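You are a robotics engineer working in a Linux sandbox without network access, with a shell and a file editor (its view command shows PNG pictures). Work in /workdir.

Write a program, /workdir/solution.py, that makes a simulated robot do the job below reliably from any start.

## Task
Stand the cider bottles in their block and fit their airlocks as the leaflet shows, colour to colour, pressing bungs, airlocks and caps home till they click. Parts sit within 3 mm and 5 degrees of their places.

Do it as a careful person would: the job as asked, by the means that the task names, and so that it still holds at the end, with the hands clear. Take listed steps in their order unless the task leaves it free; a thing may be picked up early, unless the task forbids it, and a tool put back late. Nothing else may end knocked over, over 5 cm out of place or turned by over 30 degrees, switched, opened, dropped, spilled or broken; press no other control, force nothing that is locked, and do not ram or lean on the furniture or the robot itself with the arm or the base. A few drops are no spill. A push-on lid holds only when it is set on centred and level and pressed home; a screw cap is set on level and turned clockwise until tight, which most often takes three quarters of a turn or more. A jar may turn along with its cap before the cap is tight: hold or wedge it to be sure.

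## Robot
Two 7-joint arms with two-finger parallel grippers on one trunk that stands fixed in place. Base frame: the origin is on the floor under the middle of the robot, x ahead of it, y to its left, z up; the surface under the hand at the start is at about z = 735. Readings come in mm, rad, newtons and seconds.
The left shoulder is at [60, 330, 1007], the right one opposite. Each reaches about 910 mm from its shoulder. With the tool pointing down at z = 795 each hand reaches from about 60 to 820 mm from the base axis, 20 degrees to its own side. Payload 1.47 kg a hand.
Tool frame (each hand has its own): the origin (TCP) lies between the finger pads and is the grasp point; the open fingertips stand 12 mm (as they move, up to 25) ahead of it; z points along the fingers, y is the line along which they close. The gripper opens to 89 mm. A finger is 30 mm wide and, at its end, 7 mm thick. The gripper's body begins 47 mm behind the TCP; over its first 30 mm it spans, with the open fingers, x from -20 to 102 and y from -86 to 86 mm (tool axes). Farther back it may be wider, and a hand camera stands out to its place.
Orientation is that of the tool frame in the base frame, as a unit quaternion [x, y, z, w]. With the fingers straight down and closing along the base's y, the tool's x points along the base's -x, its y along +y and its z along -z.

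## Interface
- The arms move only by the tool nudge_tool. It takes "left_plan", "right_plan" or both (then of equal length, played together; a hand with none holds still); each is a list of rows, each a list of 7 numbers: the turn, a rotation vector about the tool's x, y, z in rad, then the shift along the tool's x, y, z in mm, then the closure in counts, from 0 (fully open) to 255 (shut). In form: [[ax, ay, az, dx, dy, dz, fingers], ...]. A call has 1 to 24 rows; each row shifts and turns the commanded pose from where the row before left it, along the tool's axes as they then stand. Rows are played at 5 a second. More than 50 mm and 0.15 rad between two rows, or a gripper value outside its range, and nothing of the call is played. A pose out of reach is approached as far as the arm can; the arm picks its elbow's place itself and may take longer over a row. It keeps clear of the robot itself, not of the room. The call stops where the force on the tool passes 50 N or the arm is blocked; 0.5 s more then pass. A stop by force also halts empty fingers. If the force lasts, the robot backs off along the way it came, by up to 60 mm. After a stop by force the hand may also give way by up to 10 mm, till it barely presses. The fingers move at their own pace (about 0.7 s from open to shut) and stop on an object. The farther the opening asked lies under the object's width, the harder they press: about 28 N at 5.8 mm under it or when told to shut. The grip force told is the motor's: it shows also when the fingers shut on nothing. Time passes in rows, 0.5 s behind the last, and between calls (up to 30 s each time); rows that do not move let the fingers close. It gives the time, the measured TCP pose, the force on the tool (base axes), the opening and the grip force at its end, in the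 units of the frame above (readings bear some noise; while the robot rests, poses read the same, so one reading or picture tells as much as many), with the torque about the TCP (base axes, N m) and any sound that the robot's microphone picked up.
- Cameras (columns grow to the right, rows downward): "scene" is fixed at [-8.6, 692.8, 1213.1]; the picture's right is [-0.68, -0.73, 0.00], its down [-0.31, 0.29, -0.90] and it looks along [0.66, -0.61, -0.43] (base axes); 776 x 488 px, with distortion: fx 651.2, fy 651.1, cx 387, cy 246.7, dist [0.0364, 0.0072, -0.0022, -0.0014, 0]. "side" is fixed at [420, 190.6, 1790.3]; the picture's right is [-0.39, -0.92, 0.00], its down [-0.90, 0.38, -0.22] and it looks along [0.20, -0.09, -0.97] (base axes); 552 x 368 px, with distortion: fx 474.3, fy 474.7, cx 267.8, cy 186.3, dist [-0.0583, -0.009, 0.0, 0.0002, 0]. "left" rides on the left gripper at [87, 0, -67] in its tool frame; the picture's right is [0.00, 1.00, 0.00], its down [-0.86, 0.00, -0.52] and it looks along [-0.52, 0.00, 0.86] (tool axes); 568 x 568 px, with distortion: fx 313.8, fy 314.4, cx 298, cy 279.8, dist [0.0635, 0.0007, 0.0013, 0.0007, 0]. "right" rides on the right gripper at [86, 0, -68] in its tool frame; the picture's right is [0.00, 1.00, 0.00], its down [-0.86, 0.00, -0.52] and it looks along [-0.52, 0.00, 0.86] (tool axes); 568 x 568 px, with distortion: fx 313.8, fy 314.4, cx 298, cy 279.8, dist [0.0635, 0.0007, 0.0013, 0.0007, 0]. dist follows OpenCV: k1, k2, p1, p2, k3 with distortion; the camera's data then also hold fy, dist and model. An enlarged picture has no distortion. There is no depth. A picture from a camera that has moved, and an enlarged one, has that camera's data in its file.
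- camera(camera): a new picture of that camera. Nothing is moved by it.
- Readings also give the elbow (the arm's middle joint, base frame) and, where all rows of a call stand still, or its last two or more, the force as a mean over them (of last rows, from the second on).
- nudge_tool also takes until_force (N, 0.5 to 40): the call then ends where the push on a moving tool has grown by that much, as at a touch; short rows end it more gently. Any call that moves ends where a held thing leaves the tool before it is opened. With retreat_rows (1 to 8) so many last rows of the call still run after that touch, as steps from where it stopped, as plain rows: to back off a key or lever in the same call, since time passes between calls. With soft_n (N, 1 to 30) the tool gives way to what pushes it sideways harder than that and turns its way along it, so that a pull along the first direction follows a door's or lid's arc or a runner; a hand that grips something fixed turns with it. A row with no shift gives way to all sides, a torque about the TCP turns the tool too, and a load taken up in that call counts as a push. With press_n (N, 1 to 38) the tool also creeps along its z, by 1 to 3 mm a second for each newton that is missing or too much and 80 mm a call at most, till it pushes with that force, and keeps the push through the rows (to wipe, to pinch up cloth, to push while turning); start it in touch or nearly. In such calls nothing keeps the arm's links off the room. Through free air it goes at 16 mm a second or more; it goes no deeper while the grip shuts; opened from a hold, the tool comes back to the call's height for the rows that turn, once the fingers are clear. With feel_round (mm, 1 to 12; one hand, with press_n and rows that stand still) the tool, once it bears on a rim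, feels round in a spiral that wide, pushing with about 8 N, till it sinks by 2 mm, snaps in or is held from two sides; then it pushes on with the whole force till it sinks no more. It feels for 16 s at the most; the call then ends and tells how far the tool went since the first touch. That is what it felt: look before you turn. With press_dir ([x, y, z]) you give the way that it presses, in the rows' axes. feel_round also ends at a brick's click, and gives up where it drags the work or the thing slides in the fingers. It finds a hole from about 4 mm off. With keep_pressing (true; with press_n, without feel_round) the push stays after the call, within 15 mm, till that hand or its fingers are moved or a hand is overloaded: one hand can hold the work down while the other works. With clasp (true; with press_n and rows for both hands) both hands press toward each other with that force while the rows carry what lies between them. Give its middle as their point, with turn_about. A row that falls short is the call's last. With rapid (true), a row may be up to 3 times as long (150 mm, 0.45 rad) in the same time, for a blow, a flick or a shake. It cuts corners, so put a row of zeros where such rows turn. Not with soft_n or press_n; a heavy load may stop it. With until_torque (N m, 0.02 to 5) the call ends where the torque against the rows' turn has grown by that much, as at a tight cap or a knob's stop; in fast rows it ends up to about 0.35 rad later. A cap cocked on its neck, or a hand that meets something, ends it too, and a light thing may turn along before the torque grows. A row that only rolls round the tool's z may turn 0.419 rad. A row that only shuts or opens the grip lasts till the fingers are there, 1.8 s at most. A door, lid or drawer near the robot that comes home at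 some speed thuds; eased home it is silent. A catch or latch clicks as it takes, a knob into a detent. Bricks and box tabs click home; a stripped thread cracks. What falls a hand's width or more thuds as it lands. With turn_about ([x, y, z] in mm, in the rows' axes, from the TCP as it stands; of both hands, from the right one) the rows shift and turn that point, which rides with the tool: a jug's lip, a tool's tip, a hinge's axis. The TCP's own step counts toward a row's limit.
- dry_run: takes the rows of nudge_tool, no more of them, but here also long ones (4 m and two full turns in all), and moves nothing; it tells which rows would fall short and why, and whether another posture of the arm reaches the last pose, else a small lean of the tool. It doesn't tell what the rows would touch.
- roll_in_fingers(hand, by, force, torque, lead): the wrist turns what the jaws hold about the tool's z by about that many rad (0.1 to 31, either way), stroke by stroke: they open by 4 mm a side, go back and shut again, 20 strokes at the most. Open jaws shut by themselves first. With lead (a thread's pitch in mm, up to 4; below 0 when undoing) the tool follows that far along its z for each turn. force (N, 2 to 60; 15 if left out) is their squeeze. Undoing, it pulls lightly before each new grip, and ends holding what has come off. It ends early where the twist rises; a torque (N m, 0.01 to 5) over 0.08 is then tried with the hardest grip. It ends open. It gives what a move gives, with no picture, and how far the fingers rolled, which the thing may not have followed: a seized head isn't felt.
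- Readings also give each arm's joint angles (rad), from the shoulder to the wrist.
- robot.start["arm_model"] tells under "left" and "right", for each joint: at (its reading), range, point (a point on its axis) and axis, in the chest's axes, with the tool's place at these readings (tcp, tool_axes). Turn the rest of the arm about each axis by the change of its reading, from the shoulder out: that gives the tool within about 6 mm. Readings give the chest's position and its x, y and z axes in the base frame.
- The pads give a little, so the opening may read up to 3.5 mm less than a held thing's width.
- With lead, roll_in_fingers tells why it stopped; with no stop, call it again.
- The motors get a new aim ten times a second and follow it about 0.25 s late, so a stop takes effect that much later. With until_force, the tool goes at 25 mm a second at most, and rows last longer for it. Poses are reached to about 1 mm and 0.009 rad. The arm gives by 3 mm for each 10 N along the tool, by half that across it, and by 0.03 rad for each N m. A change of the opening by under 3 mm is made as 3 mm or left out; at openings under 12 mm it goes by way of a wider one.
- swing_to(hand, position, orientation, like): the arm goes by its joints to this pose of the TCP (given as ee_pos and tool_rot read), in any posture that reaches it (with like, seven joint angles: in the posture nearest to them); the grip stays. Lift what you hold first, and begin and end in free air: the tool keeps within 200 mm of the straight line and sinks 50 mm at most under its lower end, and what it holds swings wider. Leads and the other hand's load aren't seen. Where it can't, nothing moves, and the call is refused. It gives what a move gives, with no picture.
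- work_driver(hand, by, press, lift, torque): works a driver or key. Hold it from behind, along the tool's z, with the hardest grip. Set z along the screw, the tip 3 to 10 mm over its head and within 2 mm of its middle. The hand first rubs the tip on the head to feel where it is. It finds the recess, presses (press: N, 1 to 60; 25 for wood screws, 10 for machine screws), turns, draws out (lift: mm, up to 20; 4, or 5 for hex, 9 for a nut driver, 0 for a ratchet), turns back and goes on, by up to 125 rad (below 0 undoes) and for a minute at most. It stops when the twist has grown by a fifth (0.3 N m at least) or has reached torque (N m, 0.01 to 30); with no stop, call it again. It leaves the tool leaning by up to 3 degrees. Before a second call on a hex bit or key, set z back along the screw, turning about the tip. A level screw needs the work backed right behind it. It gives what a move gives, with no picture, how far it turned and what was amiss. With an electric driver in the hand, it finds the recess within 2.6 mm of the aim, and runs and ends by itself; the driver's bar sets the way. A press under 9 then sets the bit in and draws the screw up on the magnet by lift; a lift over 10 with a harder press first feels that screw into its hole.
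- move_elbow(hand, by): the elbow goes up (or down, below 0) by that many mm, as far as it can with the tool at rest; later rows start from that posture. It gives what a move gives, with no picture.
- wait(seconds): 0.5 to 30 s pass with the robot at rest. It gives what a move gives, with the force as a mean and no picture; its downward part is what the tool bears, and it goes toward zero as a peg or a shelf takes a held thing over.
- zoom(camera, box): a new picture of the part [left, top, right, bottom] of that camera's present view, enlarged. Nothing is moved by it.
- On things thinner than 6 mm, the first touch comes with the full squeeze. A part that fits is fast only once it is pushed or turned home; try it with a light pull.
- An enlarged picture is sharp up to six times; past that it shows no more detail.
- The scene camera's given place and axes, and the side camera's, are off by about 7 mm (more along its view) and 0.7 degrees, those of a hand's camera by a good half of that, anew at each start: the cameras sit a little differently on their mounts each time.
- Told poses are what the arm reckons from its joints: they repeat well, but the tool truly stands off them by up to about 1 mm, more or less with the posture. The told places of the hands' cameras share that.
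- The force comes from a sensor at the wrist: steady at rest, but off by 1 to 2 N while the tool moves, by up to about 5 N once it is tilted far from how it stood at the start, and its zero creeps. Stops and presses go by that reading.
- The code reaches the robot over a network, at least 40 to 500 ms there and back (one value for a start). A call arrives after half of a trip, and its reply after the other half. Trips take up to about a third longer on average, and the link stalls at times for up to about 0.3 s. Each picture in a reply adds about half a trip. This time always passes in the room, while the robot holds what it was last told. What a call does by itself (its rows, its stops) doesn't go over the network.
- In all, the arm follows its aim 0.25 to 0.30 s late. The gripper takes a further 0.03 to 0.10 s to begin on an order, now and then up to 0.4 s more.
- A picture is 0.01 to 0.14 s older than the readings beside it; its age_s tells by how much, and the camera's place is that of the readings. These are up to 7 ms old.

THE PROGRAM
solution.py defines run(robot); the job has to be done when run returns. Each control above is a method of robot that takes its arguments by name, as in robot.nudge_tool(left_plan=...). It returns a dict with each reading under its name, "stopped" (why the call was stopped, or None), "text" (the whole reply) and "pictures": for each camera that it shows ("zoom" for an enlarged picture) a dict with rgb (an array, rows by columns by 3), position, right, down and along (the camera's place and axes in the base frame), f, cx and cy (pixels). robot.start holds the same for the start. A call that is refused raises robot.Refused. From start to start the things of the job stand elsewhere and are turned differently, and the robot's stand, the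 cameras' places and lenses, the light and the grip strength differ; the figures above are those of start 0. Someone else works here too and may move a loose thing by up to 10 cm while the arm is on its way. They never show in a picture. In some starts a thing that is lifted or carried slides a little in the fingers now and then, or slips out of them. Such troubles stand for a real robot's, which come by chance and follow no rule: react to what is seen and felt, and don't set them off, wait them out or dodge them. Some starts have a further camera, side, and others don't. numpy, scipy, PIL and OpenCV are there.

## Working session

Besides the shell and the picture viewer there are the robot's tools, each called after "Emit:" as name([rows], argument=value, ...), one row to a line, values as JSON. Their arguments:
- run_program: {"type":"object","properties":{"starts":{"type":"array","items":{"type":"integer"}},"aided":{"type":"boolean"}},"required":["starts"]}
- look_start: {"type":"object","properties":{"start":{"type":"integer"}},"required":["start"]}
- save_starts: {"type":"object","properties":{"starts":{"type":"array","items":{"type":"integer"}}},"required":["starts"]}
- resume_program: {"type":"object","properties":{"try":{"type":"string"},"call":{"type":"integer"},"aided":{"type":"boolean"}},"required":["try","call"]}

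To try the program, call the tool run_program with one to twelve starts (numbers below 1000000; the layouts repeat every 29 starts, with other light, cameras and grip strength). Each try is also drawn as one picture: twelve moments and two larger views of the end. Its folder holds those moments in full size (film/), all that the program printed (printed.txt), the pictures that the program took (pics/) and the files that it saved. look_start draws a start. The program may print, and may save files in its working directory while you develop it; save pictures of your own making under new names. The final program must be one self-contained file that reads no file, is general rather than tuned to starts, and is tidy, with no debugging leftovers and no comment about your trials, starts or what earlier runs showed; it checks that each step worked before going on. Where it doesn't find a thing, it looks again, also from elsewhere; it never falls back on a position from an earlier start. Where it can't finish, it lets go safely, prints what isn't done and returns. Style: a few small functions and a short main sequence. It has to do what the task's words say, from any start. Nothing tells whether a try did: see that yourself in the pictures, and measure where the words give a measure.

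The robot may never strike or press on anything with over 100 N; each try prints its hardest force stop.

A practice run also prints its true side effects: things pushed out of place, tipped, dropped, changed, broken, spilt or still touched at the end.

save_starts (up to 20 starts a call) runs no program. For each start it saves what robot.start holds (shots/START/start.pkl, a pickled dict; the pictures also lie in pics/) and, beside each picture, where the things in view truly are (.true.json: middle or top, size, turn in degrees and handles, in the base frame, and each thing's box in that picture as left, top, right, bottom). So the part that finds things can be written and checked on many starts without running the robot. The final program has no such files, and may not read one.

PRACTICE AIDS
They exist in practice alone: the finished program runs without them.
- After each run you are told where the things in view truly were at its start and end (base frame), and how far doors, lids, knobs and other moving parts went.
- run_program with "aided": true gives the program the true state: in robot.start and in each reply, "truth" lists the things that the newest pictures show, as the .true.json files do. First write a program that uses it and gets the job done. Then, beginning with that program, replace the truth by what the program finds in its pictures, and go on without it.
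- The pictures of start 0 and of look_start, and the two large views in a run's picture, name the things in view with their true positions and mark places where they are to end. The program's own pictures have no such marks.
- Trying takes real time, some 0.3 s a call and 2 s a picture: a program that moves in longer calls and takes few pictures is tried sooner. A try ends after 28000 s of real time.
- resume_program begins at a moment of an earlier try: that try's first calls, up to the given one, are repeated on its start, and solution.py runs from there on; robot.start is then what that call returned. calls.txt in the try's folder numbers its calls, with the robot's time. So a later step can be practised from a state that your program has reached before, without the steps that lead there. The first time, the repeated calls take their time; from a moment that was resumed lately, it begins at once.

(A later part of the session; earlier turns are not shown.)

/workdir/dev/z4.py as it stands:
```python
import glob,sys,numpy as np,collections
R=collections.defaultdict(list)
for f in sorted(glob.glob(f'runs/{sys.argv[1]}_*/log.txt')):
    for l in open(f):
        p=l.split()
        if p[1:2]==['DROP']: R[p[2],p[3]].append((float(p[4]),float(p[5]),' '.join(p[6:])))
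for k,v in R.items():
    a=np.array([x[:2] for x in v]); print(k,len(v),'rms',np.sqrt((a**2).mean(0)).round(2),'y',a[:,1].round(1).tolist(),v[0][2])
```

```bash
cd /workdir && python3 dev/z4.py 023
```

```text
('14', 'A') 11 rms [0.81 4.23] y [10.6, 0.1, 0.2, 0.4, 0.6, 0.7, 0.4, -0.6, 9.0, -0.3, 0.9] [22.8, 32.8]
('14', 'C') 11 rms [0.39 4.06] y [0.2, 0.5, -0.1, 0.6, 0.0, 0.4, 9.0, -4.1, -0.4, 9.0, 0.9] [22.8, 22.8, 23.9, 32.1]
('10', 'A') 11 rms [0.48 3.97] y [0.2, 0.5, 9.0, 0.4, -1.7, 2.6, -0.0, -0.8, -0.4, 0.3, 9.0] [22.4, 32.8]
('10', 'C') 10 rms [0.32 2.9 ] y [0.4, 0.2, 1.1, 0.2, 9.0, -0.2, -0.6, -1.2, -0.2, 0.2] [22.0, 22.0, 23.7, 32.3]
('10', 'B') 10 rms [0.29 2.93] y [9.0, 0.1, 0.1, 0.1, -1.2, 0.4, -1.4, -1.0, -0.4, 0.3] [22.0, 23.2, 32.3]
('7', 'C') 10 rms [0.43 0.89] y [0.1, 0.1, 0.1, 0.4, -2.2, 0.6, -1.2, -0.0, -0.0, 1.0] [22.4, 22.4, 23.7, 32.3]
('10', 'D') 10 rms [0.27 2.94] y [0.0, 0.0, 0.0, -0.2, -1.9, 0.7, -0.8, 9.0, -0.2, 0.5] [22.0, 25.2, 32.3]
```

```bash
cd /workdir; ls; ls src dev; wc -l src/*.py; cat dev/mkd.sh; cat dev/lg.sh
```

```text
__pycache__
dev
m.png
m2.png
m_side0.png
m_side1.png
mont.py
pics
runs
shots
solution.py
src
start0
tab.py
tab.txt
dev:
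base.py
blk.npy
c_vision_old.py
cal.pkl
cal2.pkl
col.py
col2.py
col3.py
e1.py
e2.py
e3.py
fake.py
grid.py
hook.py
kin0.py
lay.py
layouts.pkl
lg.sh
mk.sh
mkd.sh
mkr.sh
off.py
off2.py
off3.py
off4.py
off5.py
off6.py
off7.py
off8.py
off9.py
shape.py
shape2.py
shape3.py
src_bak1
src_bak2
t1.py
truth.py
v.py
v1.py
v2.py
v3.py
v4.py
v5.py
v6.py
vis0.py
w.py
w1.py
w10.py
w2.py
w3.py
w4.py
w5.py
w6.py
w7.py
w8.py
w9.py
x1.py
x2.py
x3.py
x4.py
x5.py
x6.py
y1.py
y10.py
y2.py
y3.py
y4.py
y5.py
y6.py
y7.py
y8.py
y9.py
z1.py
z2.py
z3.py
z4.py

src:
a_head.py
b_things.py
c_vision.py
c_world.py
d_arm.py
e_plan.py
f_look.py
g_bench.py
h_job.py
   88 src/a_head.py
  118 src/b_things.py
  210 src/c_vision.py
  164 src/c_world.py
  172 src/d_arm.py
  290 src/e_plan.py
  157 src/f_look.py
   95 src/g_bench.py
  288 src/h_job.py
 1582 total
#!/bin/bash
# dev build: all modules plus logging hook
cd /workdir; (for m in src/*.py; do cat $m; echo; echo; done; cat dev/hook.py "$@") > solution.py; python3 -m py_compile solution.py
#!/bin/bash
# compact log view: lg.sh RUN FROM TO
awk -F'[][]' -v a=${2:-0} -v b=${3:-9999} '$2>=a && $2<=b' /workdir/runs/$1/log.txt | sed -e 's/stopped in row \([0-9]*\).*changed by.*/row\1/' -e 's/r \[-\?0\. \+-\?0\. \+-\?0\.\] //' -e 's/r \[ *-\?0\. \+-\?0\. \+-\?0\. *\] //' -e "s/{'until_force': 4}/uf4/" -e "s/{'press_n': \([0-9]*\)}/P\1/" -e 's/  */ /g' | cut -c1-${W:-170}
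```

```bash
cd /workdir; cat src/a_head.py src/b_things.py src/d_arm.py
```

```text
"""Stands two cider bottles in their block and fits bungs, airlocks, floats and caps.

Lengths are in mm and poses are 4x4 matrices in the base frame. A part's own frame has its
origin under the part's middle and z up, as the part stands when it is assembled.
"""
import copy
import itertools
from collections import namedtuple
from contextlib import suppress
from dataclasses import dataclass

import cv2
import numpy as np
from numpy.linalg import inv, norm
from scipy.spatial.transform import Rotation

UP = np.array([0.0, 0.0, 1.0])
TABLE = 735.0


class Trouble(Exception):
    """A step did not go as planned."""


# ---------------------------------------------------------------- geometry

def frame(position=(0, 0, 0), turn=(0, 0, 0)):
    """The pose with this position and rotation vector."""
    pose = np.eye(4)
    pose[:3, :3] = Rotation.from_rotvec(turn).as_matrix()
    pose[:3, 3] = position
    return pose


def framed(position, axes):
    """The pose with this position and these x, y and z axes."""
    return frame(position, Rotation.from_matrix(np.transpose(axes)).as_rotvec())


def turn_of(poses):
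    return Rotation.from_matrix(poses[..., :3, :3]).as_rotvec()


def yawed(angle):
    return frame(turn=(0, 0, angle))


def shifted(pose, offset):
    return frame(offset) @ pose


def apply(pose, points):
    return np.asarray(points, float) @ pose[:3, :3].T + pose[:3, 3]


def unit(vector):
    return vector / norm(vector, axis=-1, keepdims=True)


def wrap(angle):
    return (angle + np.pi) % (2 * np.pi) - np.pi


def angle_between(a, b):
    return float(np.arccos(np.clip(unit(a) @ unit(b), -1, 1)))


def heading(vector):
    return float(np.arctan2(vector[1], vector[0]))


def first(items):
    return items[0]


def circle(count):
    return np.arange(count) * 2 * np.pi / count


def lathe(*profile):
    """Points on the circles (height, radius) about z."""
    c, s = np.cos(circle(40)), np.sin(circle(40))
    return np.vstack([np.column_stack([r * c, r * s, np.full(40, h)]) for h, r in profile])


def box(xs, ys, zs):
    return np.array(list(itertools.product(xs, ys, zs)), float)

# ---------------------------------------------------------------- the things

HOLES = {'red': (-56, 5.8, 0), 'green': (56, 5.8, 0)}

# Each shape is a stack of convex pieces; 'colour' stands for the part's own red or green.
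# Flat pieces are rims and marks that show in pictures.
SHAPES = {
    'bottle': [('any', lathe((0, 27), (3, 29), (35, 29))),
               ('colour', lathe((35, 29.3), (88.3, 29.3))),
               ('amber', lathe((88.3, 29), (95, 29), (111.5, 21.3), (127, 12.8))),
               ('glass', lathe((127, 13.5), (150, 13.5))),
               ('rim', lathe((150.1, 13.5))),
               ('rim', lathe((150.2, 10.6)))],
    'bung': [('colour', lathe((0, 7.5), (3.8, 8.8), (16, 8.8))),
             ('colour', lathe((16, 14), (30, 14))),
             ('colour', lathe((30.1, 14))),
             ('any', lathe((30.2, 5.5)))],
    'airlock': [('colour', lathe((0, 2.9), (1.5, 4), (20, 4))),
                ('colour', lathe((20, 9), (24, 9))),
                ('colour', lathe((24, 9), (30, 17.5), (34, 17.5))),
                ('glass', lathe((34, 17.5), (75, 17.5))),
                ('rim', lathe((75.1, 17.5))),
                ('rim', lathe((75.2, 14.8))),
                ('rim', lathe((34.1, 4), (61, 4)))],
    'float': [('pale', lathe((0, 11.2), (31.7, 11.1))),
              ('pale', lathe((31.7, 11.1), (34, 11.1), (34.7, 10.8), (35, 10.1))),
              ('pale', lathe((-0.1, 11.2))),
              ('pale', lathe((-0.2, 8.8)))],
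    'cap': [('colour', lathe((0, 21), (9, 21))),
            ('colour', lathe((9, 21.1), (11.9, 21.1), (12.7, 20.7), (13, 20))),
            ('colour', lathe((-0.1, 21))),
            ('colour', lathe((-0.2, 18.8)))],
    'block': [('wood', box((-115, 115), (-55, 55), (0, 46))),
              ('red', box((-82, -30), (-50, -31), (46.3,))),
              ('green', box((30, 82), (-50, -31), (46.3,))),
              ('any', lathe((46.1, 30.4)) + HOLES['red']),
              ('any', lathe((46.1, 30.4)) + HOLES['green'])],
    'holder': [('wood', box((-65, 65), (-25, 25), (0, 26)))],
    'leaflet': [('pale', box((-210, 210), (y, 195), (0, 1.9 * (y + 35)))) for y in range(0, 140, 35)],
    'clutter': [('any', box((0, 700), (-800, 800), (0, 160)))],
}
BOXES = ('block', 'holder', 'leaflet', 'clutter')
# These look alike both ways up but for the bore in their lower end, which is their last piece.
CUPS = ('float', 'cap')


@dataclass(eq=False)
class Thing:
    kind: str
    colour: str = ''
    pose: np.ndarray = None

    def __str__(self):
        return f'{self.colour} {self.kind}'.strip()

    @property
    def shape(self):
        """Each piece's material and its points in the thing's own frame."""
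        return [(self.colour if material == 'colour' else material, points) for material, points in SHAPES[self.kind]]

    @property
    def points(self):
        return np.vstack([points for _, points in SHAPES[self.kind]])

    @property
    def height(self):
        return self.points[:, 2].max()

    @property
    def middle(self):
        return apply(self.pose, self.height / 2 * UP)

    def at(self, pose):
        return Thing(self.kind, self.colour, pose)

    def turned_over(self):
        return self.at(self.pose @ frame(self.height * UP, (np.pi, 0, 0)))

    def distance(self, points):
        """How far the points lie outside the boxes or cylinders round the pieces."""
        x, y, z = np.tensordot(self.pose[:3, :3].T, np.moveaxis(points - self.pose[:3, 3], -1, 0), 1)
        local = np.array([x, y, z] if self.kind in BOXES else [np.sqrt(x * x + y * y), z])
        distances = []
        for material, corners in SHAPES[self.kind]:
            low, high = (bound[-len(local):].reshape(-1, *[1] * x.ndim) for bound in (corners.min(0), corners.max(0)))
            if high[-1] > low[-1] and material != 'rim':
                beyond = np.maximum(local - high, low - local)
                distances.append(np.sqrt(np.sum(np.maximum(beyond, 0) ** 2, 0)) + np.minimum(beyond.max(0), 0))
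        return np.min(distances, 0)

    def balls(self):
        """Small balls (x, y, z, radius) on the part's rims, in its own frame."""
        return np.insert(self.points[::5], 3, 3, axis=1)


def fingertip(width):
    """How far the fingertips stand ahead of the TCP at this opening."""
    return np.sqrt(55 ** 2 - (width / 2 - 9) ** 2) - 30.22


def finger_shape(width):
    """The fingers' pads, plates and links in the tool frame."""
    tip, side, bend = fingertip(width), 0.507 * width - 0.19, np.linspace(0, np.pi / 2, 5)
    pieces = []
    for inner, outer, back, half, corner in ((0, 1.4, 0.33, 14.73, 3.1), (1.4, 6.15, 0, 16.68, 4),
                                             (6.15, 13.14, 11, 8.36, 0.4)):
        rim = [*zip(half + corner * (np.cos(bend) - 1), tip - back + corner * (np.sin(bend) - 1)), (half, tip - 38)]
        points = np.vstack([box((-x, x), (side + inner, side + outer), (z,)) for x, z in rim])
        pieces += [('dark', points), ('dark', points * [1, -1, 1])]
    return pieces


def hand_shape(width):
    """All of the hand that its camera sees."""
    tip, side = fingertip(width), width / 2
    link = np.vstack([box((-14, 14), (side, side + 22), (tip - 32,)), box((-20, 20), (0, 66), (-55,))])
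    return finger_shape(width) + [('dark', link), ('dark', link * [1, -1, 1]),
                                  ('dark', box((0, 42), (-120, 120), (-60, -46)))]
# ---------------------------------------------------------------- the arms

LINK = 62


def hand_balls(width):
    """Balls (x, y, z, radius) in the tool frame that fill the hand at this opening."""
    tip, side = fingertip(width), width / 2
    half = [(x, side + 3.2, tip - back, 3.2) for x in np.linspace(-13, 13, 5) for back in (3.2, 12, 22, 32)]
    half += [(x, side + 7.5, tip - back, 6) for x in (-3, 3) for back in (16, 26)]
    half += [(x, side + out, tip - back, 10) for x in (-6, 6) for out, back in ((10, 46), (24, 60))]
    half += [(0, 0.35 * width + 46, -0.3 * width - 39, 14), (0, 22, -77, 31), (0, 15, -110, 39)]
    middle = [(91, 0, -77, 21), (63, 0, -98, 15), (-40, 0, -90, 24), (0, 0, -150, 43), (0, 0, -200, 52),
              (0, 0, -247, 58)]
    return np.vstack([half, np.array(half) * [1, -1, 1, 1], middle])


def carried(poses, balls):
    """The balls as each of these poses places them."""
    centres = balls[:, :3] @ np.swapaxes(poses[..., :3, :3], -1, -2) + poses[..., None, :3, 3]
    return np.concatenate([centres, np.broadcast_to(balls[:, 3:], (*centres.shape[:-1], 1))], -1)


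def tool_pose(position, azimuth, tilt):
    """The fingers point down but for a tilt toward the azimuth; the camera is on that side."""
    return frame(position, (0, 0, azimuth)) @ frame(turn=(0, -tilt, 0)) @ frame(turn=(np.pi, 0, 0))


class Chain:
    """An arm's kinematics, for many postures at once."""

    def __init__(self, model, chest, side):
        self.side = side
        self.at = np.array(model['at'])
        self.limits = np.array(model['range']).T + [[0.12], [-0.12]]
        self.limits[0, 3] = 0.6
        self.points, self.axes = apply(chest, model['point']), unit(np.array(model['axis'])) @ chest[:3, :3].T
        self.tool = chest @ framed(model['tcp'], model['tool_axes'])

    def forward(self, joints):
        """The tool's poses, and the joints' points and axes."""
        poses, points, axes = np.tile(np.eye(4), (len(joints), 1, 1)), [], []
        for point, axis, angles in zip(self.points, self.axes, (joints - self.at).T):
            points.append(poses[:, :3, :3] @ point + poses[:, :3, 3])
            axes.append(poses[:, :3, :3] @ axis)
            poses[:, :3, :3] = poses[:, :3, :3] @ Rotation.from_rotvec(np.outer(angles, axis)).as_matrix()
            poses[:, :3, 3] = points[-1] - poses[:, :3, :3] @ point
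        return poses @ self.tool, np.stack(points, 1), np.stack(axes, 1)

    def approach(self, targets, joints, rounds=12):
        """Postures near these that reach the targets, and whether each does."""
        for _ in range(rounds):
            poses, points, axes = self.forward(joints)
            turns = Rotation.from_matrix(targets[:, :3, :3] @ np.swapaxes(poses[:, :3, :3], 1, 2))
            errors = np.hstack([(targets - poses)[:, :3, 3] / 300, turns.as_rotvec()])
            slopes = np.concatenate([np.cross(axes, poses[:, None, :3, 3] - points) / 300, axes], 2)
            damping = 1e-3 + 0.3 * np.sum(errors ** 2, 1)
            square = np.swapaxes(slopes, 1, 2) @ slopes + damping[:, None, None] * np.eye(6)
            steps = (slopes @ np.linalg.solve(square, errors[..., None]))[..., 0]
            joints = joints + steps / np.maximum(1, np.abs(steps).max(1, keepdims=True) / 0.5)
            joints = np.clip(joints, *self.limits)
        return joints, norm(errors, axis=1) < 2e-3

    def solve(self, targets):
        """Postures with the elbow up that reach the targets, and whether each does."""
        wrists = targets[:, :3, 3] - 247 * targets[:, :3, 2] - self.points[0]
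        joints = np.tile([0, 0.1, 0, 1.9, 0, 1.1, 0], (len(targets), 1))
        joints[:, 0] = -self.side * np.arctan2(wrists[:, 1], wrists[:, 0])
        poses, _, axes = self.forward(joints)
        twists = np.sum(np.cross(poses[:, :3, 1], targets[:, :3, 1]) * axes[:, 6], 1)
        joints[:, 6] = np.arctan2(twists, np.sum(poses[:, :3, 1] * targets[:, :3, 1], 1))
        return self.approach(targets, joints, 22)

    def within_reach(self, targets):
        """The targets, drawn in level toward the shoulder where the wrist would be too far out."""
        wrists = targets[:, :3, 3] - 247 * targets[:, :3, 2] - self.points[0]
        allowed = np.sqrt(np.maximum(615 ** 2 - wrists[:, 2] ** 2, 300 ** 2))
        excess = np.maximum(np.hypot(*wrists[:, :2].T) - allowed, 0)
        targets = targets.copy()
        targets[:, :2, 3] -= unit(wrists[:, :2]) * excess[:, None]
        return targets

    def strain(self, joints):
        """A cost that grows as a posture nears its limits or a stretched elbow."""
        spare = np.minimum(joints - self.limits[0], self.limits[1] - joints)
        return np.sum(np.maximum(0, 1 - spare / 0.4) ** 2, 1) + 0.15 * np.sum(joints[:, [2, 4]] ** 2, 1)

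    def link_balls(self, joints):
        _, points, _ = self.forward(joints)
        centres = [points[:, a] + share * (points[:, b] - points[:, a])
                   for a, b, shares in ((1, 3, (0.4, 0.7)), (3, 4, (0, 0.25, 0.5, 0.75, 1))) for share in shares]
        return np.dstack([np.stack(centres, 1), np.full((len(joints), len(centres)), LINK)])


class Arm:
    """One arm: its readings, the pose last asked of it, what it holds and its plain moves."""

    def __init__(self, robot, name, readings):
        self.robot, self.name, self.readings = robot, name, readings
        self.side = 1 if name == 'left' else -1
        chest = framed(readings['chest position'], readings['chest axes'])
        self.chain = Chain(readings['arm_model'][name], chest, self.side)
        self.aim, self.closure, self.trail = self.pose, 0, [self.joints]
        self.load, self.grasp, self.other = None, None, None
        self.camera, self.shunned = Camera(self), []

    def read(self, key):
        return np.array(self.readings[f'{self.name}_{key}'], float)

    @property
    def pose(self):
        return frame(self.read('ee_pos'), Rotation.from_quat(self.read('tool_rot')).as_rotvec())

    @property
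    def joints(self):
        return self.read('joint angles')

    @property
    def width(self):
        return float(self.read('gripper_width'))

    @property
    def load_pose(self):
        return self.pose @ inv(self.grasp)

    def call(self, control, **arguments):
        try:
            reply = control(**arguments)
        except self.robot.Refused as refusal:
            raise Trouble(f'the {self.name} arm refused: {refusal}') from None
        self.readings.update(reply)
        return reply

    def swing(self, pose, joints):
        """Goes to the pose by the joints or, where that is refused, along the same curve by the tool."""
        try:
            reply = self.call(self.robot.swing_to, hand=self.name, position=pose[:3, 3].tolist(), like=joints.tolist(),
                              orientation=Rotation.from_matrix(pose[:3, :3]).as_quat().tolist())
            arrived = not reply['stopped']
        except Trouble:
            curve = self.chain.forward(np.linspace(self.joints, joints, 4)[1:-1])[0]
            arrived = all(self.slide(stop) for stop in (*curve, pose))
        self.aim = pose if arrived else self.pose
        if not arrived:
            raise Trouble(f'the {self.name} arm was stopped on its way')

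    def play(self, rows, **options):
        plan = [[*map(float, row), self.closure] for row in rows]
        return self.call(self.robot.nudge_tool, **{f'{self.name}_plan': plan}, **options)

    def slide(self, target, step=15, **options):
        """Goes straight to the target; tells whether it got there."""
        change = inv(self.aim) @ target
        turn, shift = turn_of(change), change[:3, 3]
        count = min(int(max(norm(shift) / step, norm(turn) / 0.08)) + 1, 24)
        rows = [[*turn / count, *shift / count @ frame(turn=turn * row / count)[:3, :3]] for row in range(count)]
        stopped = self.play(rows, **options)['stopped']
        arrived = not stopped and norm((self.pose - target)[:3, 3]) < 4
        self.aim = target if arrived else self.pose
        return arrived

    def open_to(self, width):
        self.closure = int(np.clip(round((88.8 - width) / 0.351), 0, 255))
        self.play([np.zeros(6)])

    def balls(self, joints, poses=None):
        """Balls that cover the arm, the hand and its load in each of these postures."""
        poses = self.chain.forward(joints)[0] if poses is None else poses
        balls = [carried(poses, hand_balls(self.width)), self.chain.link_balls(joints)]
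        if self.load:
            balls.append(carried(poses @ inv(self.grasp), self.load.balls()))
        return np.concatenate(balls, 1)
```

```bash
cd /workdir; cat src/e_plan.py
```

```text
# ---------------------------------------------------------------- clearances and routes

WALL, COLUMNS = -600, 140


def gap(things, balls):
    """The least distance from each set of balls to the things, as far as they are near."""
    gaps, centres = np.full(balls.shape[:-1], 70.0), np.moveaxis(balls[..., :3], -1, 0).copy()
    for thing in things:
        corners = apply(thing.pose, thing.points)
        near = np.all([np.maximum(values - high, low - values) < balls[..., 3] + 70
                       for values, low, high in zip(centres, corners.min(0), corners.max(0))], 0)
        gaps[near] = np.minimum(gaps[near], thing.distance(balls[near, :3]) - balls[near, 3])
    return gaps.min(-1)


def table_gap(balls):
    return (balls[..., 2] - balls[..., 3]).min(-1) - TABLE


def room_gap(balls, other):
    """The least distance from each set of balls to the side wall, the arms' columns and the other arm."""
    balls = balls[:, balls[0, :, 3] > 15]
    others = other.balls(other.joints[None])[0]
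    others = others[others[:, 3] > 15]
    apart = norm(balls[..., None, :3] - others[:, :3], axis=-1) - others[:, 3] - 15
    behind = np.where(balls[..., 3] < LINK, balls[..., 0] - COLUMNS, 999)
    return (np.min([apart.min(-1), balls[..., 1] - WALL, behind], 0) - balls[..., 3]).min(-1)


def subdivided(stops, step):
    """The postures with more between them, so that no joint turns by more than a step."""
    legs = [np.linspace(a, b, int(np.abs(b - a).max() / step) + 2)[1:]
            for a, b in zip(stops, stops[1:]) if np.abs(b - a).max() > 0.01]
    return np.vstack([stops[:1], *legs] if legs else stops[[0, -1]])


def route_cost(arm, stops, things):
    path = subdivided(stops, 0.05)
    poses = arm.chain.forward(path)[0]
    balls = arm.balls(path, poses)
    clear = np.min([gap(things, balls), table_gap(balls), room_gap(balls, arm.other) + 15], 0)
    from_ends = norm(poses[:, None, :3, 3] - poses[[0, -1], :3, 3], axis=2)
    needed = np.min(clear[[0, -1]] - 3 + 0.15 * from_ends, 1)
    if np.any(clear < np.minimum(needed, 12)):
        return np.inf
    cost = 0.05 * len(path) + 0.2 * len(subdivided(stops, 1.2)) + 0.1 * np.max(np.minimum(needed, 45) - clear)
    if arm.load and arm.load.kind == 'bottle':
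        lean = np.arccos(np.clip(poses[:, 2, :3] @ arm.grasp[2, :3], -1, 1))
        cost += 20 * max(lean.max() - 0.1, 0)
    return cost


def raised(arm, stops, level):
    """Postures like these with the tool at least this high; a held bottle stays upright."""
    targets = arm.chain.forward(stops)[0]
    targets[:, 2, 3] = np.maximum(targets[:, 2, 3], level)
    if arm.load and arm.load.kind == 'bottle':
        axes = targets[:, :3, :3] @ arm.grasp[2, :3]
        targets[:, :3, :3] = Rotation.from_rotvec(np.cross(axes, UP)).as_matrix() @ targets[:, :3, :3]
    return arm.chain.approach(arm.chain.within_reach(targets), stops)[0]


def ways_out(arm, posture, things):
    """The three roomiest and least stretched postures that can be reached straight from this one."""
    pose = arm.chain.forward(posture[None])[0][0]
    steps = np.random.default_rng(0).uniform((-150, -180, -10, -0.5), (80, 180, 110, 0.5), (200, 4))
    targets = np.array([pose @ BACK] + [frame(pose[:3, 3] + step[:3], step[3] * UP) @ frame(-pose[:3, 3]) @ pose
                                        for step in steps])
    stops, reached = arm.chain.approach(targets, np.tile(posture, (len(targets), 1)))
    stops = np.vstack([stops[reached], *arm.trail[-3:]])
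    balls = arm.balls(stops)
    merits = np.minimum(gap(things, balls), table_gap(balls)) + 20 * stops[:, 3]
    free = (stop for stop in stops[np.argsort(-merits)] if route_cost(arm, np.array([posture, stop]), things) < np.inf)
    return [*itertools.islice(free, 3), posture][:3]


def routes(arm, ends, things):
    """Sets of ways between two postures, each ever higher: first directly, then by ways out at both ends."""
    def over(inner):
        return [np.vstack([ends[0], inner[0], raised(arm, np.linspace(*inner, count), level), inner[1], ends[1]])
                for count in (2, 4, 7) for level in (940, 1000, 1060, 1120, 1190)]

    yield [ends] + over(ends)
    exits = [ways_out(arm, end, things) for end in ends]
    yield over([ends[0], exits[1][0]]) + over([exits[0][0], ends[1]])
    for inner in itertools.product(*exits):
        yield over(inner)


def travel(arm, target, things, near=None):
    """Brings the tool to the target by a clear route, in a posture like near."""
    (goal,), (reached,) = (arm.chain.solve(target[None]) if near is None else
                           arm.chain.approach(target[None], near[None]))
    things = [thing for thing in things if thing is not arm.load]
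    for ways in routes(arm, np.array([arm.joints, goal]), things) if reached else ():
        cost, stops = min(((route_cost(arm, stops, things), stops) for stops in ways), key=first)
        if cost < np.inf:
            arm.trail = stops = subdivided(stops, 1.2)[1:]
            for stop, pose in zip(stops, [*arm.chain.forward(stops)[0][:-1], target]):
                arm.swing(pose, stop)
            return
    raise Trouble(f'the {arm.name} arm has no clear way')


def park(arm, things):
    home = tool_pose((300, 430 * arm.side, 1170), 0, 0)
    if norm((arm.aim - home)[:3, 3]) > 5:
        travel(arm, home, things)


# ---------------------------------------------------------------- grasps

# How a part is pinched: its width there, how far behind the fingertips, the heights on it (the usual one first)
# and how far from the pads' middle it may sit.
Pinch = namedtuple('Pinch', 'width inset heights offsets')
PINCH = {'bottle': Pinch(27, 7, (138,), (0,)),
         'bung': Pinch(28, 5, (23, 21), (0, -11, 11)),
         'airlock': Pinch(35, 5.5, (55,), (0,)),
         'float': Pinch(22, 4, (33, 28, 17), (0, -11, 11)),
         'cap': Pinch(42, 4.6, (7.2, 4), (0, -11, 11))}
SLACKS = (10, 7, 4)
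# The tilts at which a part may be put down, each with the tilt to which it then sinks.
PUT_TILTS = {'bottle': {0: 0}, 'bung': {0: 0, 90: 90, 105: 90, 180: 180}, 'airlock': {90: 90, 180: 180},
             'float': {0: 0, 90: 90, 180: 180}, 'cap': {0: 0, 93: 90, 180: 180}}
BACK = frame((0, 0, -60))
LIFT = 55 * UP


def grasps_of(kind):
    """Tool poses in a part's frame, tilted about the closing line, and their costs.

    A part whose ends look alike is only taken so that the camera sees one of them on the way.
    Seen end-on, a part's tilt in the hand is hard to tell.
    """
    width, inset, heights, offsets = PINCH[kind]
    tilts = [tilt for tilt in wrap(circle(24)) if kind not in CUPS or abs(np.cos(tilt - 0.54)) > 0.42]
    grasps, costs = [], []
    for height, tilt, offset in itertools.product(heights, tilts, offsets):
        grasps.append(tool_pose(height * UP, 0, tilt) @ frame((offset, 0, inset - fingertip(width))))
        costs.append(0.5 * sum([height != heights[0], offset != 0, abs(np.cos(tilt - 0.8)) > 0.94]))
    return np.array(grasps), np.array(costs)


def spins_of(pose):
    """Turns about the part's axis to try: all round, or, where it lies, near a level closing line."""
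    if abs(pose[2, 2]) > 0.7:
        return np.array([yawed(angle) for angle in circle(24)])
    level = heading(pose[2, :2])
    return np.array([yawed(level + half + roll) for half in (0, np.pi) for roll in np.linspace(-0.55, 0.55, 11)])


def opening_at(tool, part, things):
    """As wide an opening for the part as there is room for at this tool pose."""
    for width in PINCH[part.kind].width + np.array(SLACKS):
        balls = carried(tool, hand_balls(width))
        if table_gap(balls) > 1 and gap([thing for thing in things if thing is not part], balls) > 0.5:
            break
    return width


def reach_costs(arm, kind, tools, things, supports):
    """How awkward each tool pose at a part is, with the ways back and up (infinite if barred); the postures."""
    costs, postures = np.full(len(tools), np.inf), np.zeros((len(tools), 7))
    shut, hand, wide = (hand_balls(PINCH[kind].width + slack) for slack in (0, min(SLACKS), max(SLACKS)))
    hand[hand[:, 3] > 8, 3] += 4
    free = np.flatnonzero(tools[:, 2, 2] < 0.55)
    free = free[table_gap(carried(tools[free], np.vstack([shut, hand]))) > 0.8]
    free = free[gap(supports, carried(tools[free], shut)) > 0.8]
    clear = gap(things, carried(tools[free], hand))
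    free, clear = free[clear > -1], clear[clear > -1]
    if len(free):
        postures[free], reached = arm.chain.solve(tools[free])
        free, clear = free[reached], clear[reached]
    if len(free):
        here, joints = tools[free], postures[free]
        cost = 2 * (1 + here[:, 2, 2]) + arm.chain.strain(joints) + (table_gap(carried(here, wide)) < 1)
        for there in (here @ BACK, shifted(here, LIFT)):
            nearby, reached = arm.chain.approach(there, joints, 6)
            reached &= room_gap(arm.balls(nearby, there), arm.other) > 10
            clear = np.min([clear] + [gap(things, carried(poses, hand)) for poses in (there, (here + there) / 2)], 0)
            cost += np.where(reached, np.sum((nearby - joints) ** 2, 1) + arm.chain.strain(nearby) / 2, np.inf)
        for failed in arm.shunned:
            change = inv(failed) @ here
            cost += 2 * ((norm(change[:, :3, 3], axis=1) < 30) & (norm(turn_of(change), axis=1) < 0.5))
        costs[free] = np.where(clear > -1, cost + 10 / np.maximum(clear + 2, 1), np.inf)
    return costs, postures


@dataclass
class Move:
    """An arm's grasp, tool pose and posture at a part; spot is where to put the part if not at its goal."""
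    cost: float
    arm: Arm = None
    grasp: np.ndarray = None
    tool: np.ndarray = None
    joints: np.ndarray = None
    spot: np.ndarray = None


def cheapest(moves):
    return min(moves, key=lambda move: move.cost, default=Move(np.inf))


class Reaches:
    """An arm's tool poses at a part in this pose, for each grasp and each spin, with their costs and postures."""

    def __init__(self, arm, part, pose, things, supports=(), grasps=None):
        self.arm, self.part = arm, part
        self.grasps, extra = grasps_of(part.kind) if grasps is None else (grasps, np.zeros(len(grasps)))
        self.tools = pose @ spins_of(pose) @ self.grasps[:, None]
        things = [thing for thing in things if thing is not part and thing not in supports]
        costs, postures = reach_costs(arm, part.kind, self.tools.reshape(-1, 4, 4), things, supports)
        self.costs = costs.reshape(self.tools.shape[:2]) + extra[:, None]
        self.postures = postures.reshape(*self.costs.shape, 7)

    def best(self, extra=0):
        costs = self.costs + extra
        index = np.unravel_index(np.argmin(costs), costs.shape)
        return Move(costs[index], self.arm, self.grasps[index[0]], self.tools[index], self.postures[index])

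    def best_toward(self, goal, things, supports=()):
        """The best move that also serves for setting the part at the goal."""
        usable = np.isfinite(self.costs).any(1)
        extra = np.full(self.costs.shape, np.inf)
        if usable.any():
            places = Reaches(self.arm, self.part, goal, things, supports, self.grasps[usable])
            extra[usable] = places.costs.min(1, keepdims=True)
        return self.best(extra)


def direct_move(arms, part, start, goal, things, supports=()):
    """The best way for one arm to take the part at start and, if there is a goal, to set it there."""
    picks = [Reaches(arm, part, start, things) for arm in arms]
    return cheapest(reach.best() if goal is None else reach.best_toward(goal, things, supports) for reach in picks)


def free_spots(part, things):
    """Places on the table between the arms, the roomiest first."""
    spots = np.array([(x, y, TABLE + 20) for x in range(380, 641, 20) for y in range(-300, 301, 20)], float)
    room = np.min([thing.distance(spots) - (25 if thing.kind in ('bottle', 'block') else 0)
                   for thing in things if thing is not part], 0)
    merit = np.minimum(room, 85) - 0.1 * np.hypot(spots[:, 0] - 470, spots[:, 1])
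    for _ in range(4):
        spot = spots[np.argmax(merit)]
        merit[norm(spots - spot, axis=1) < 110] = -np.inf
        yield np.array([*spot[:2], TABLE])


def put_poses(part, spot):
    """Poses in which the part may be put down at the spot."""
    return [lowered(part, frame(spot, (0, 0, angle)) @ frame(turn=(0, np.radians(tilt), 0))
                    @ frame(-part.height / 2 * UP), TABLE)
            for tilt in PUT_TILTS[part.kind] for angle in circle(4 if tilt % 180 else 1)]


def at_rest(part, pose):
    """The pose in which the part ends when it is let go on the table in this one."""
    tilts, tilt = PUT_TILTS[part.kind], np.degrees(angle_between(pose[:3, 2], UP))
    fall = np.radians(tilt - tilts[min(tilts, key=lambda put: abs(put - tilt))])
    pivot = min(apply(pose, part.points), key=lambda point: point[2])
    return lowered(part, frame(pivot, fall * unit(np.cross(pose[:3, 2], UP) + 1e-9)) @ frame(-pivot) @ pose, TABLE)


def relay_move(arms, part, goal, things, supports=(), coming=()):
    """The best way to put the part down where it can be taken to the goal from, also with the coming things."""
    best, later = Move(np.inf), [*things, *coming]
    picks = [Reaches(arm, part, part.pose, things) for arm in arms]
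    for spot in free_spots(part, later):
        for pose in put_poses(part, spot):
            move = cheapest(reach.best_toward(pose, things) for reach in picks)
            move.spot = pose
            if move.cost + 0.5 < best.cost:
                move.cost += direct_move(arms, part, at_rest(part, pose), goal, later, supports).cost
                best = cheapest([best, move])
        if best.cost < 8:
            break
    return best


def plan_move(arms, part, goal, things, supports):
    """The next move of the part: straight to its goal or, if that is awkward, to a better spot."""
    move = direct_move(arms, part, part.pose, goal, things, supports)
    if move.cost > (3 if part.kind != 'airlock' and part.pose[2, 2] > 0.9 else 5):
        move = cheapest([move, relay_move(arms, part, goal, things, supports)])
    if move.cost == np.inf:
        move = relay_move(arms, part, None, things)
    if move.cost == np.inf:
        raise Trouble(f'no hand can get at the {part}')
    return move
```

```bash
cd /workdir; cat src/h_job.py
```

```text
# ---------------------------------------------------------------- handling parts

TRIES = 10
GENTLE, FIRM = (8, 11, 14, 17, 20), (24, 28, 33, 38)
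# The parts that click, with the opening at which the fingertips bear on their tops.
TAMP_OPENING = {'bung': 8, 'airlock': 27, 'cap': 10}


def let_go(arm, things=()):
    arm.open_to(max(opening_at(arm.pose, arm.load, things), arm.width + min(SLACKS)))
    arm.load = None
    arm.slide(arm.aim @ BACK)


def set_down(arm, things):
    """Lowers the load straight down till it bears, and lets go."""
    part = arm.load
    if arm.width > 5:
        arm.slide(lowered(part, arm.load_pose, TABLE - 6) @ arm.grasp, step=3, until_force=4)
    part.pose = at_rest(part, arm.load_pose)
    let_go(arm, things)


def close_on(arm, part, grasp, things):
    """Goes the last of the way to the part, makes sure that it is still there and shuts the fingers."""
    arm.slide(part.pose @ grasp @ BACK)
    if not arm.slide(part.pose @ grasp, until_force=8):
        raise Trouble(f'the hand met something on its way to the {part}')
    locate(arm, part, things, table_play(part, 1))
    if norm((arm.pose - part.pose @ grasp)[:2, 3]) > 3:
        arm.slide(part.pose @ grasp, step=3, until_force=8)
    error, opening = inv(arm.pose) @ part.pose @ grasp, arm.width
    arm.open_to(0)
    if arm.width < 5:
        arm.open_to(opening)
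        raise Trouble(f'the fingers missed the {part}')
    arm.load, arm.grasp = part, grasp @ inv(frame(error[:3, 3] * (1, 0, 1), turn_of(error) * (0, 1, 0)))


def pick(move, part, things):
    """Takes hold of the part and lifts it; gives False if a close look shows it the other way round."""
    arm, part.pose = move.arm, move.tool @ inv(move.grasp)
    park(arm.other, things)
    arm.open_to(opening_at(move.tool, part, things))
    arm.shunned.append(move.tool)
    travel(arm, move.tool @ BACK, things, move.joints)
    if not inspect(arm, part, things):
        return False
    try:
        close_on(arm, part, move.grasp, things)
        arm.slide(shifted(arm.aim, LIFT))
        check_grip(arm)
    except Trouble:
        set_down(arm, things) if arm.load else arm.slide(move.tool @ BACK)
        raise
    arm.shunned.pop()
    return True


def best_reach(arm, poses, things, supports=()):
    """The easiest of these poses for the load, spun as suits the arm, and the arm's posture there."""
    move = cheapest(Reaches(arm, arm.load, shifted(pose, 3 * UP), things, supports, arm.grasp[None]).best()
                    for pose in poses)
    if move.cost == np.inf:
        raise Trouble(f'the {arm.load} cannot be set down as it is held')
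    return shifted(move.tool, -3 * UP) @ inv(arm.grasp), move.joints


def line_up(arm, pose, height, joints, things):
    """Brings the load this high over the pose, with a last look at how it is held."""
    travel(arm, shifted(pose @ arm.grasp, LIFT), things, joints)
    arm.slide(shifted(pose @ arm.grasp, height * UP))
    check_grip(arm)
    arm.slide(shifted(pose @ arm.grasp, height * UP), step=5)


def put_down(arm, poses, things):
    pose, joints = best_reach(arm, poses, things)
    line_up(arm, pose, 10, joints, things)
    set_down(arm, things)


def vantage(arm, tool, joints, mouth, things):
    """A pose and posture near these from which the camera sees the mouth past the hand and its load."""
    eye, poses = arm.camera.mount[:3, 3], [shifted(tool, LIFT)]
    pitches = (0,) if arm.load.kind == 'bottle' else (0, -0.3, 0.3, -0.6, 0.6)
    for pitch, angle, distance in itertools.product(pitches, (0.05, 0.2, 0.35, 0.5), (180, 230, 280, 340)):
        turned = tool @ frame(turn=(0, pitch, 0))
        target = apply(turned, eye + distance * np.array([-np.sin(angle), 0, np.cos(angle)]))
        poses.append(shifted(turned, mouth - target))
    poses = np.array(poses)
    postures, reached = arm.chain.approach(poses, np.tile(joints, (len(poses), 1)))
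    balls = arm.balls(postures, poses)
    others = [thing for thing in things if thing is not arm.load]
    usable = reached & (gap(others, balls) > 15) & (table_gap(balls) > 15) & (room_gap(balls, arm.other) > 10)
    rim = mouth + lathe((2, PINCH[arm.load.kind].width / 2 + 8))
    merits = -0.1 * norm(postures - joints, axis=1)
    for index, pose in enumerate(poses):
        lines = sight_lines(apply(pose, eye), rim)
        seen = np.all([thing.distance(lines).min(1) > 1 for thing in (arm.load.at(pose @ inv(arm.grasp)), *others)], 0)
        sight = mouth - apply(pose, eye)
        merits[index] += 2 * seen.mean() * (unit(sight) @ pose[:3, 2] > 0.6) - 0.6 * unit(sight)[2] - 0.002 * norm(sight)
    best = np.argmax(np.where(usable, merits, -np.inf))
    return poses[best], postures[best]


def push_down(arm, force, **options):
    """Pushes straight down with this force; gives the reply."""
    reply = arm.play([np.zeros(6)] * 8, press_n=force, press_dir=(-arm.pose[2, :3]).tolist(), **options)
    arm.aim = arm.pose
    return reply


def press(arm, forces):
    """Presses ever harder; tells whether there was a click."""
    height = arm.pose[2, 3]
    for force in forces:
        reply = push_down(arm, force, soft_n=2)
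        if 'snap' in (reply.get('heard') or ''):
            return True
        if reply['stopped'] or arm.pose[2, 3] < height - 8:
            break
    return False


def tamp(arms, part, things):
    """Presses a part that sits in its socket home with the fingertips; tells whether it clicked."""
    opening = TAMP_OPENING[part.kind]
    touches = np.array([tool_pose((part.height + 3.5) * UP, 0, tilt)
                        @ frame((12.3 * np.sign(tilt), 0, 3.5 - fingertip(opening)))
                        for tilt in np.radians(range(-60, 61, 15))])
    move = cheapest(Reaches(arm, part, part.pose, things, grasps=touches).best() for arm in arms)
    if move.cost == np.inf:
        raise Trouble(f'no hand can get at the top of the {part}')
    arm, touch = move.arm, inv(part.pose) @ move.tool
    park(arm.other, things)
    arm.open_to(opening)
    travel(arm, shifted(move.tool, LIFT), things, move.joints)
    locate(arm, part, things, (2, 2, 1, 0, 0, 0))
    arm.slide(shifted(part.pose @ touch, 25 * UP))
    clicked = not arm.slide(shifted(part.pose @ touch, -6 * UP), step=3, until_force=4) and press(arm, GENTLE + FIRM)
    arm.slide(shifted(arm.aim, LIFT))
    return clicked


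def aim_at_socket(arm, colour, bench):
    """Looks at the load's socket and lines the load up over it; gives the pose at which to let go."""
    kind, things = arm.load.kind, bench.things
    pose, joints = best_reach(arm, [bench.release(kind, colour)], things, bench.stack(colour))
    lookout, posture = vantage(arm, pose @ arm.grasp, joints, bench.mouth(kind, colour), things)
    travel(arm, lookout, things, posture)
    spread, radius = ((4, 4, 0.7, 0, 0, 0.02), 110) if kind == 'bottle' else ((4, 4, 0.7, 0.012, 0.012, 0), 45)
    bench.confirm(arm, bench.socket(kind, colour), things, spread, bench.mouth(kind, colour), radius)
    pose[:3, 3] = bench.release(kind, colour)[:3, 3]
    line_up(arm, pose, bench.mouth(kind, colour)[2] - pose[2, 3] + 10, joints, things)
    return pose


def is_seen_at(arm, seat):
    """Whether a look at the load shows it upright at its seat."""
    with suppress(Trouble):
        check_grip(arm)
        return norm((arm.load_pose - seat)[:3, 3]) < 4.5 and angle_between(arm.load_pose[:3, 2], UP) < 0.07
    return False


def is_stuck(arm, free_force):
    """Draws the load up a little; if the bottle's weight comes along, sets it back and says so."""
    start = arm.pose
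    arm.slide(shifted(arm.aim, 15 * UP), step=3)
    stuck = arm.read('force')[2] < free_force - 1.2
    if stuck:
        arm.slide(start, step=3, until_force=8)
    return stuck


def insert(arm, colour, bench):
    """Brings the load into its socket, by sight and then also by feel; tells whether it clicked."""
    kind = arm.load.kind
    for attempt in range(3):
        pose = aim_at_socket(arm, colour, bench)
        free_force = arm.read('force')[2]
        arm.slide(shifted(pose @ arm.grasp, (0 if kind == 'float' else -6) * UP), step=3, until_force=4)
        if attempt and kind != 'float' and arm.load_pose[2, 3] > pose[2, 3] + 4.5:
            push_down(arm, 10, feel_round=4)
        entered = arm.width > 5 and arm.load_pose[2, 3] < pose[2, 3] + 4.5
        if kind in TAMP_OPENING:
            if entered and press(arm, GENTLE):
                return True
            if entered and is_seen_at(arm, pose) or is_stuck(arm, free_force):
                return press(arm, FIRM)
        elif entered:
            return False
        arm.slide(shifted(pose @ arm.grasp, LIFT))
        check_grip(arm)
    raise Trouble(f'the {arm.load} will not go in')


def fetch(kind, colour, bench):
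    """Gets a part into a hand that can fit it, by way of better spots on the table where need be."""
    part = bench.loose(kind, colour)
    for _ in range(6):
        move = plan_move(bench.arms, part, bench.release(kind, colour), bench.things, bench.stack(colour))
        if pick(move, part, bench.things):
            if move.spot is None:
                return move.arm
            put_down(move.arm, [move.spot], bench.things)
    raise Trouble(f'the {part} cannot be brought into a useful grip')


def fit(kind, colour, bench):
    """Fits one part, sees that it sits in its place and presses it till it has clicked."""
    if (kind, colour) not in bench.fitted:
        if kind != 'bottle' and (STEPS[kind][0], colour) not in bench.fitted:
            fit(STEPS[kind][0], colour, bench)
        arm = fetch(kind, colour, bench)
        part = arm.load
        if not insert(arm, colour, bench) and kind in TAMP_OPENING:
            bench.unclicked.append(part)
        let_go(arm)
        bench.enter(part, colour)
        bench.confirm(arm, part, [], (2, 2, 0.7, 0, 0, 0))
    part = bench.fitted[kind, colour]
    if part in bench.unclicked and tamp(bench.arms, part, bench.things):
        bench.unclicked.remove(part)


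def make_room(kind, bench):
    """Moves loose parts aside that would be hard to get at once the parts of this kind are fitted."""
    coming = [Thing(kind, colour, bench.seat(kind, colour)) for colour in COLOURS]
    for part in [thing for thing in bench.others if thing.kind in STEPS]:
        cost = direct_move(bench.arms, part, part.pose, None, bench.things + coming).cost
        if cost > 5 and cost > direct_move(bench.arms, part, part.pose, None, bench.things).cost + 2:
            move = relay_move(bench.arms, part, None, bench.things, coming=coming)
            if move.cost < np.inf and pick(move, part, bench.things):
                put_down(move.arm, [move.spot], bench.things)


def free_hands(bench):
    """Puts down whatever a hand still holds: at a free spot or, failing that, where the hand is."""
    for arm in bench.arms:
        if arm.load and arm.width > 5:
            with suppress(Trouble):
                spots = free_spots(arm.load, bench.things)
                put_down(arm, [pose for spot in spots for pose in put_poses(arm.load, spot)], bench.things)
        if arm.load and arm.width > 5:
            set_down(arm, bench.things)
        arm.load = None


def persist(bench, step, *arguments):
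    """Does a step; after trouble, frees the hands, looks at everything again and tries anew."""
    for attempt in range(TRIES):
        try:
            if attempt or not bench.block:
                free_hands(bench)
                bench.survey()
            return step(*arguments, bench)
        except Trouble as trouble:
            print(f'Trouble: {trouble}.')
    raise Trouble('too many tries')


def finish(bench):
    """Takes the hands clear, empty, and tells what is not done."""
    with suppress(Trouble):
        free_hands(bench)
    for arm in bench.arms:
        with suppress(Trouble):
            park(arm, bench.things)
    for kind, colour in itertools.product(STEPS, COLOURS):
        if (kind, colour) not in bench.fitted:
            print(f'Not done: the {kind} of the {colour} side is not fitted.')
        elif bench.fitted[kind, colour] in bench.unclicked:
            print(f'Not sure: the {colour} {kind} was pressed hard, but no click was heard.')


def run(robot):
    readings = dict(robot.start)
    left, right = Arm(robot, 'left', readings), Arm(robot, 'right', readings)
    left.other, right.other = right, left
    bench = Bench([left, right])
    with suppress(Trouble):
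        for kind in STEPS:
            persist(bench, make_room, kind)
            for colour in COLOURS:
                persist(bench, fit, kind, colour)
    finish(bench)
```

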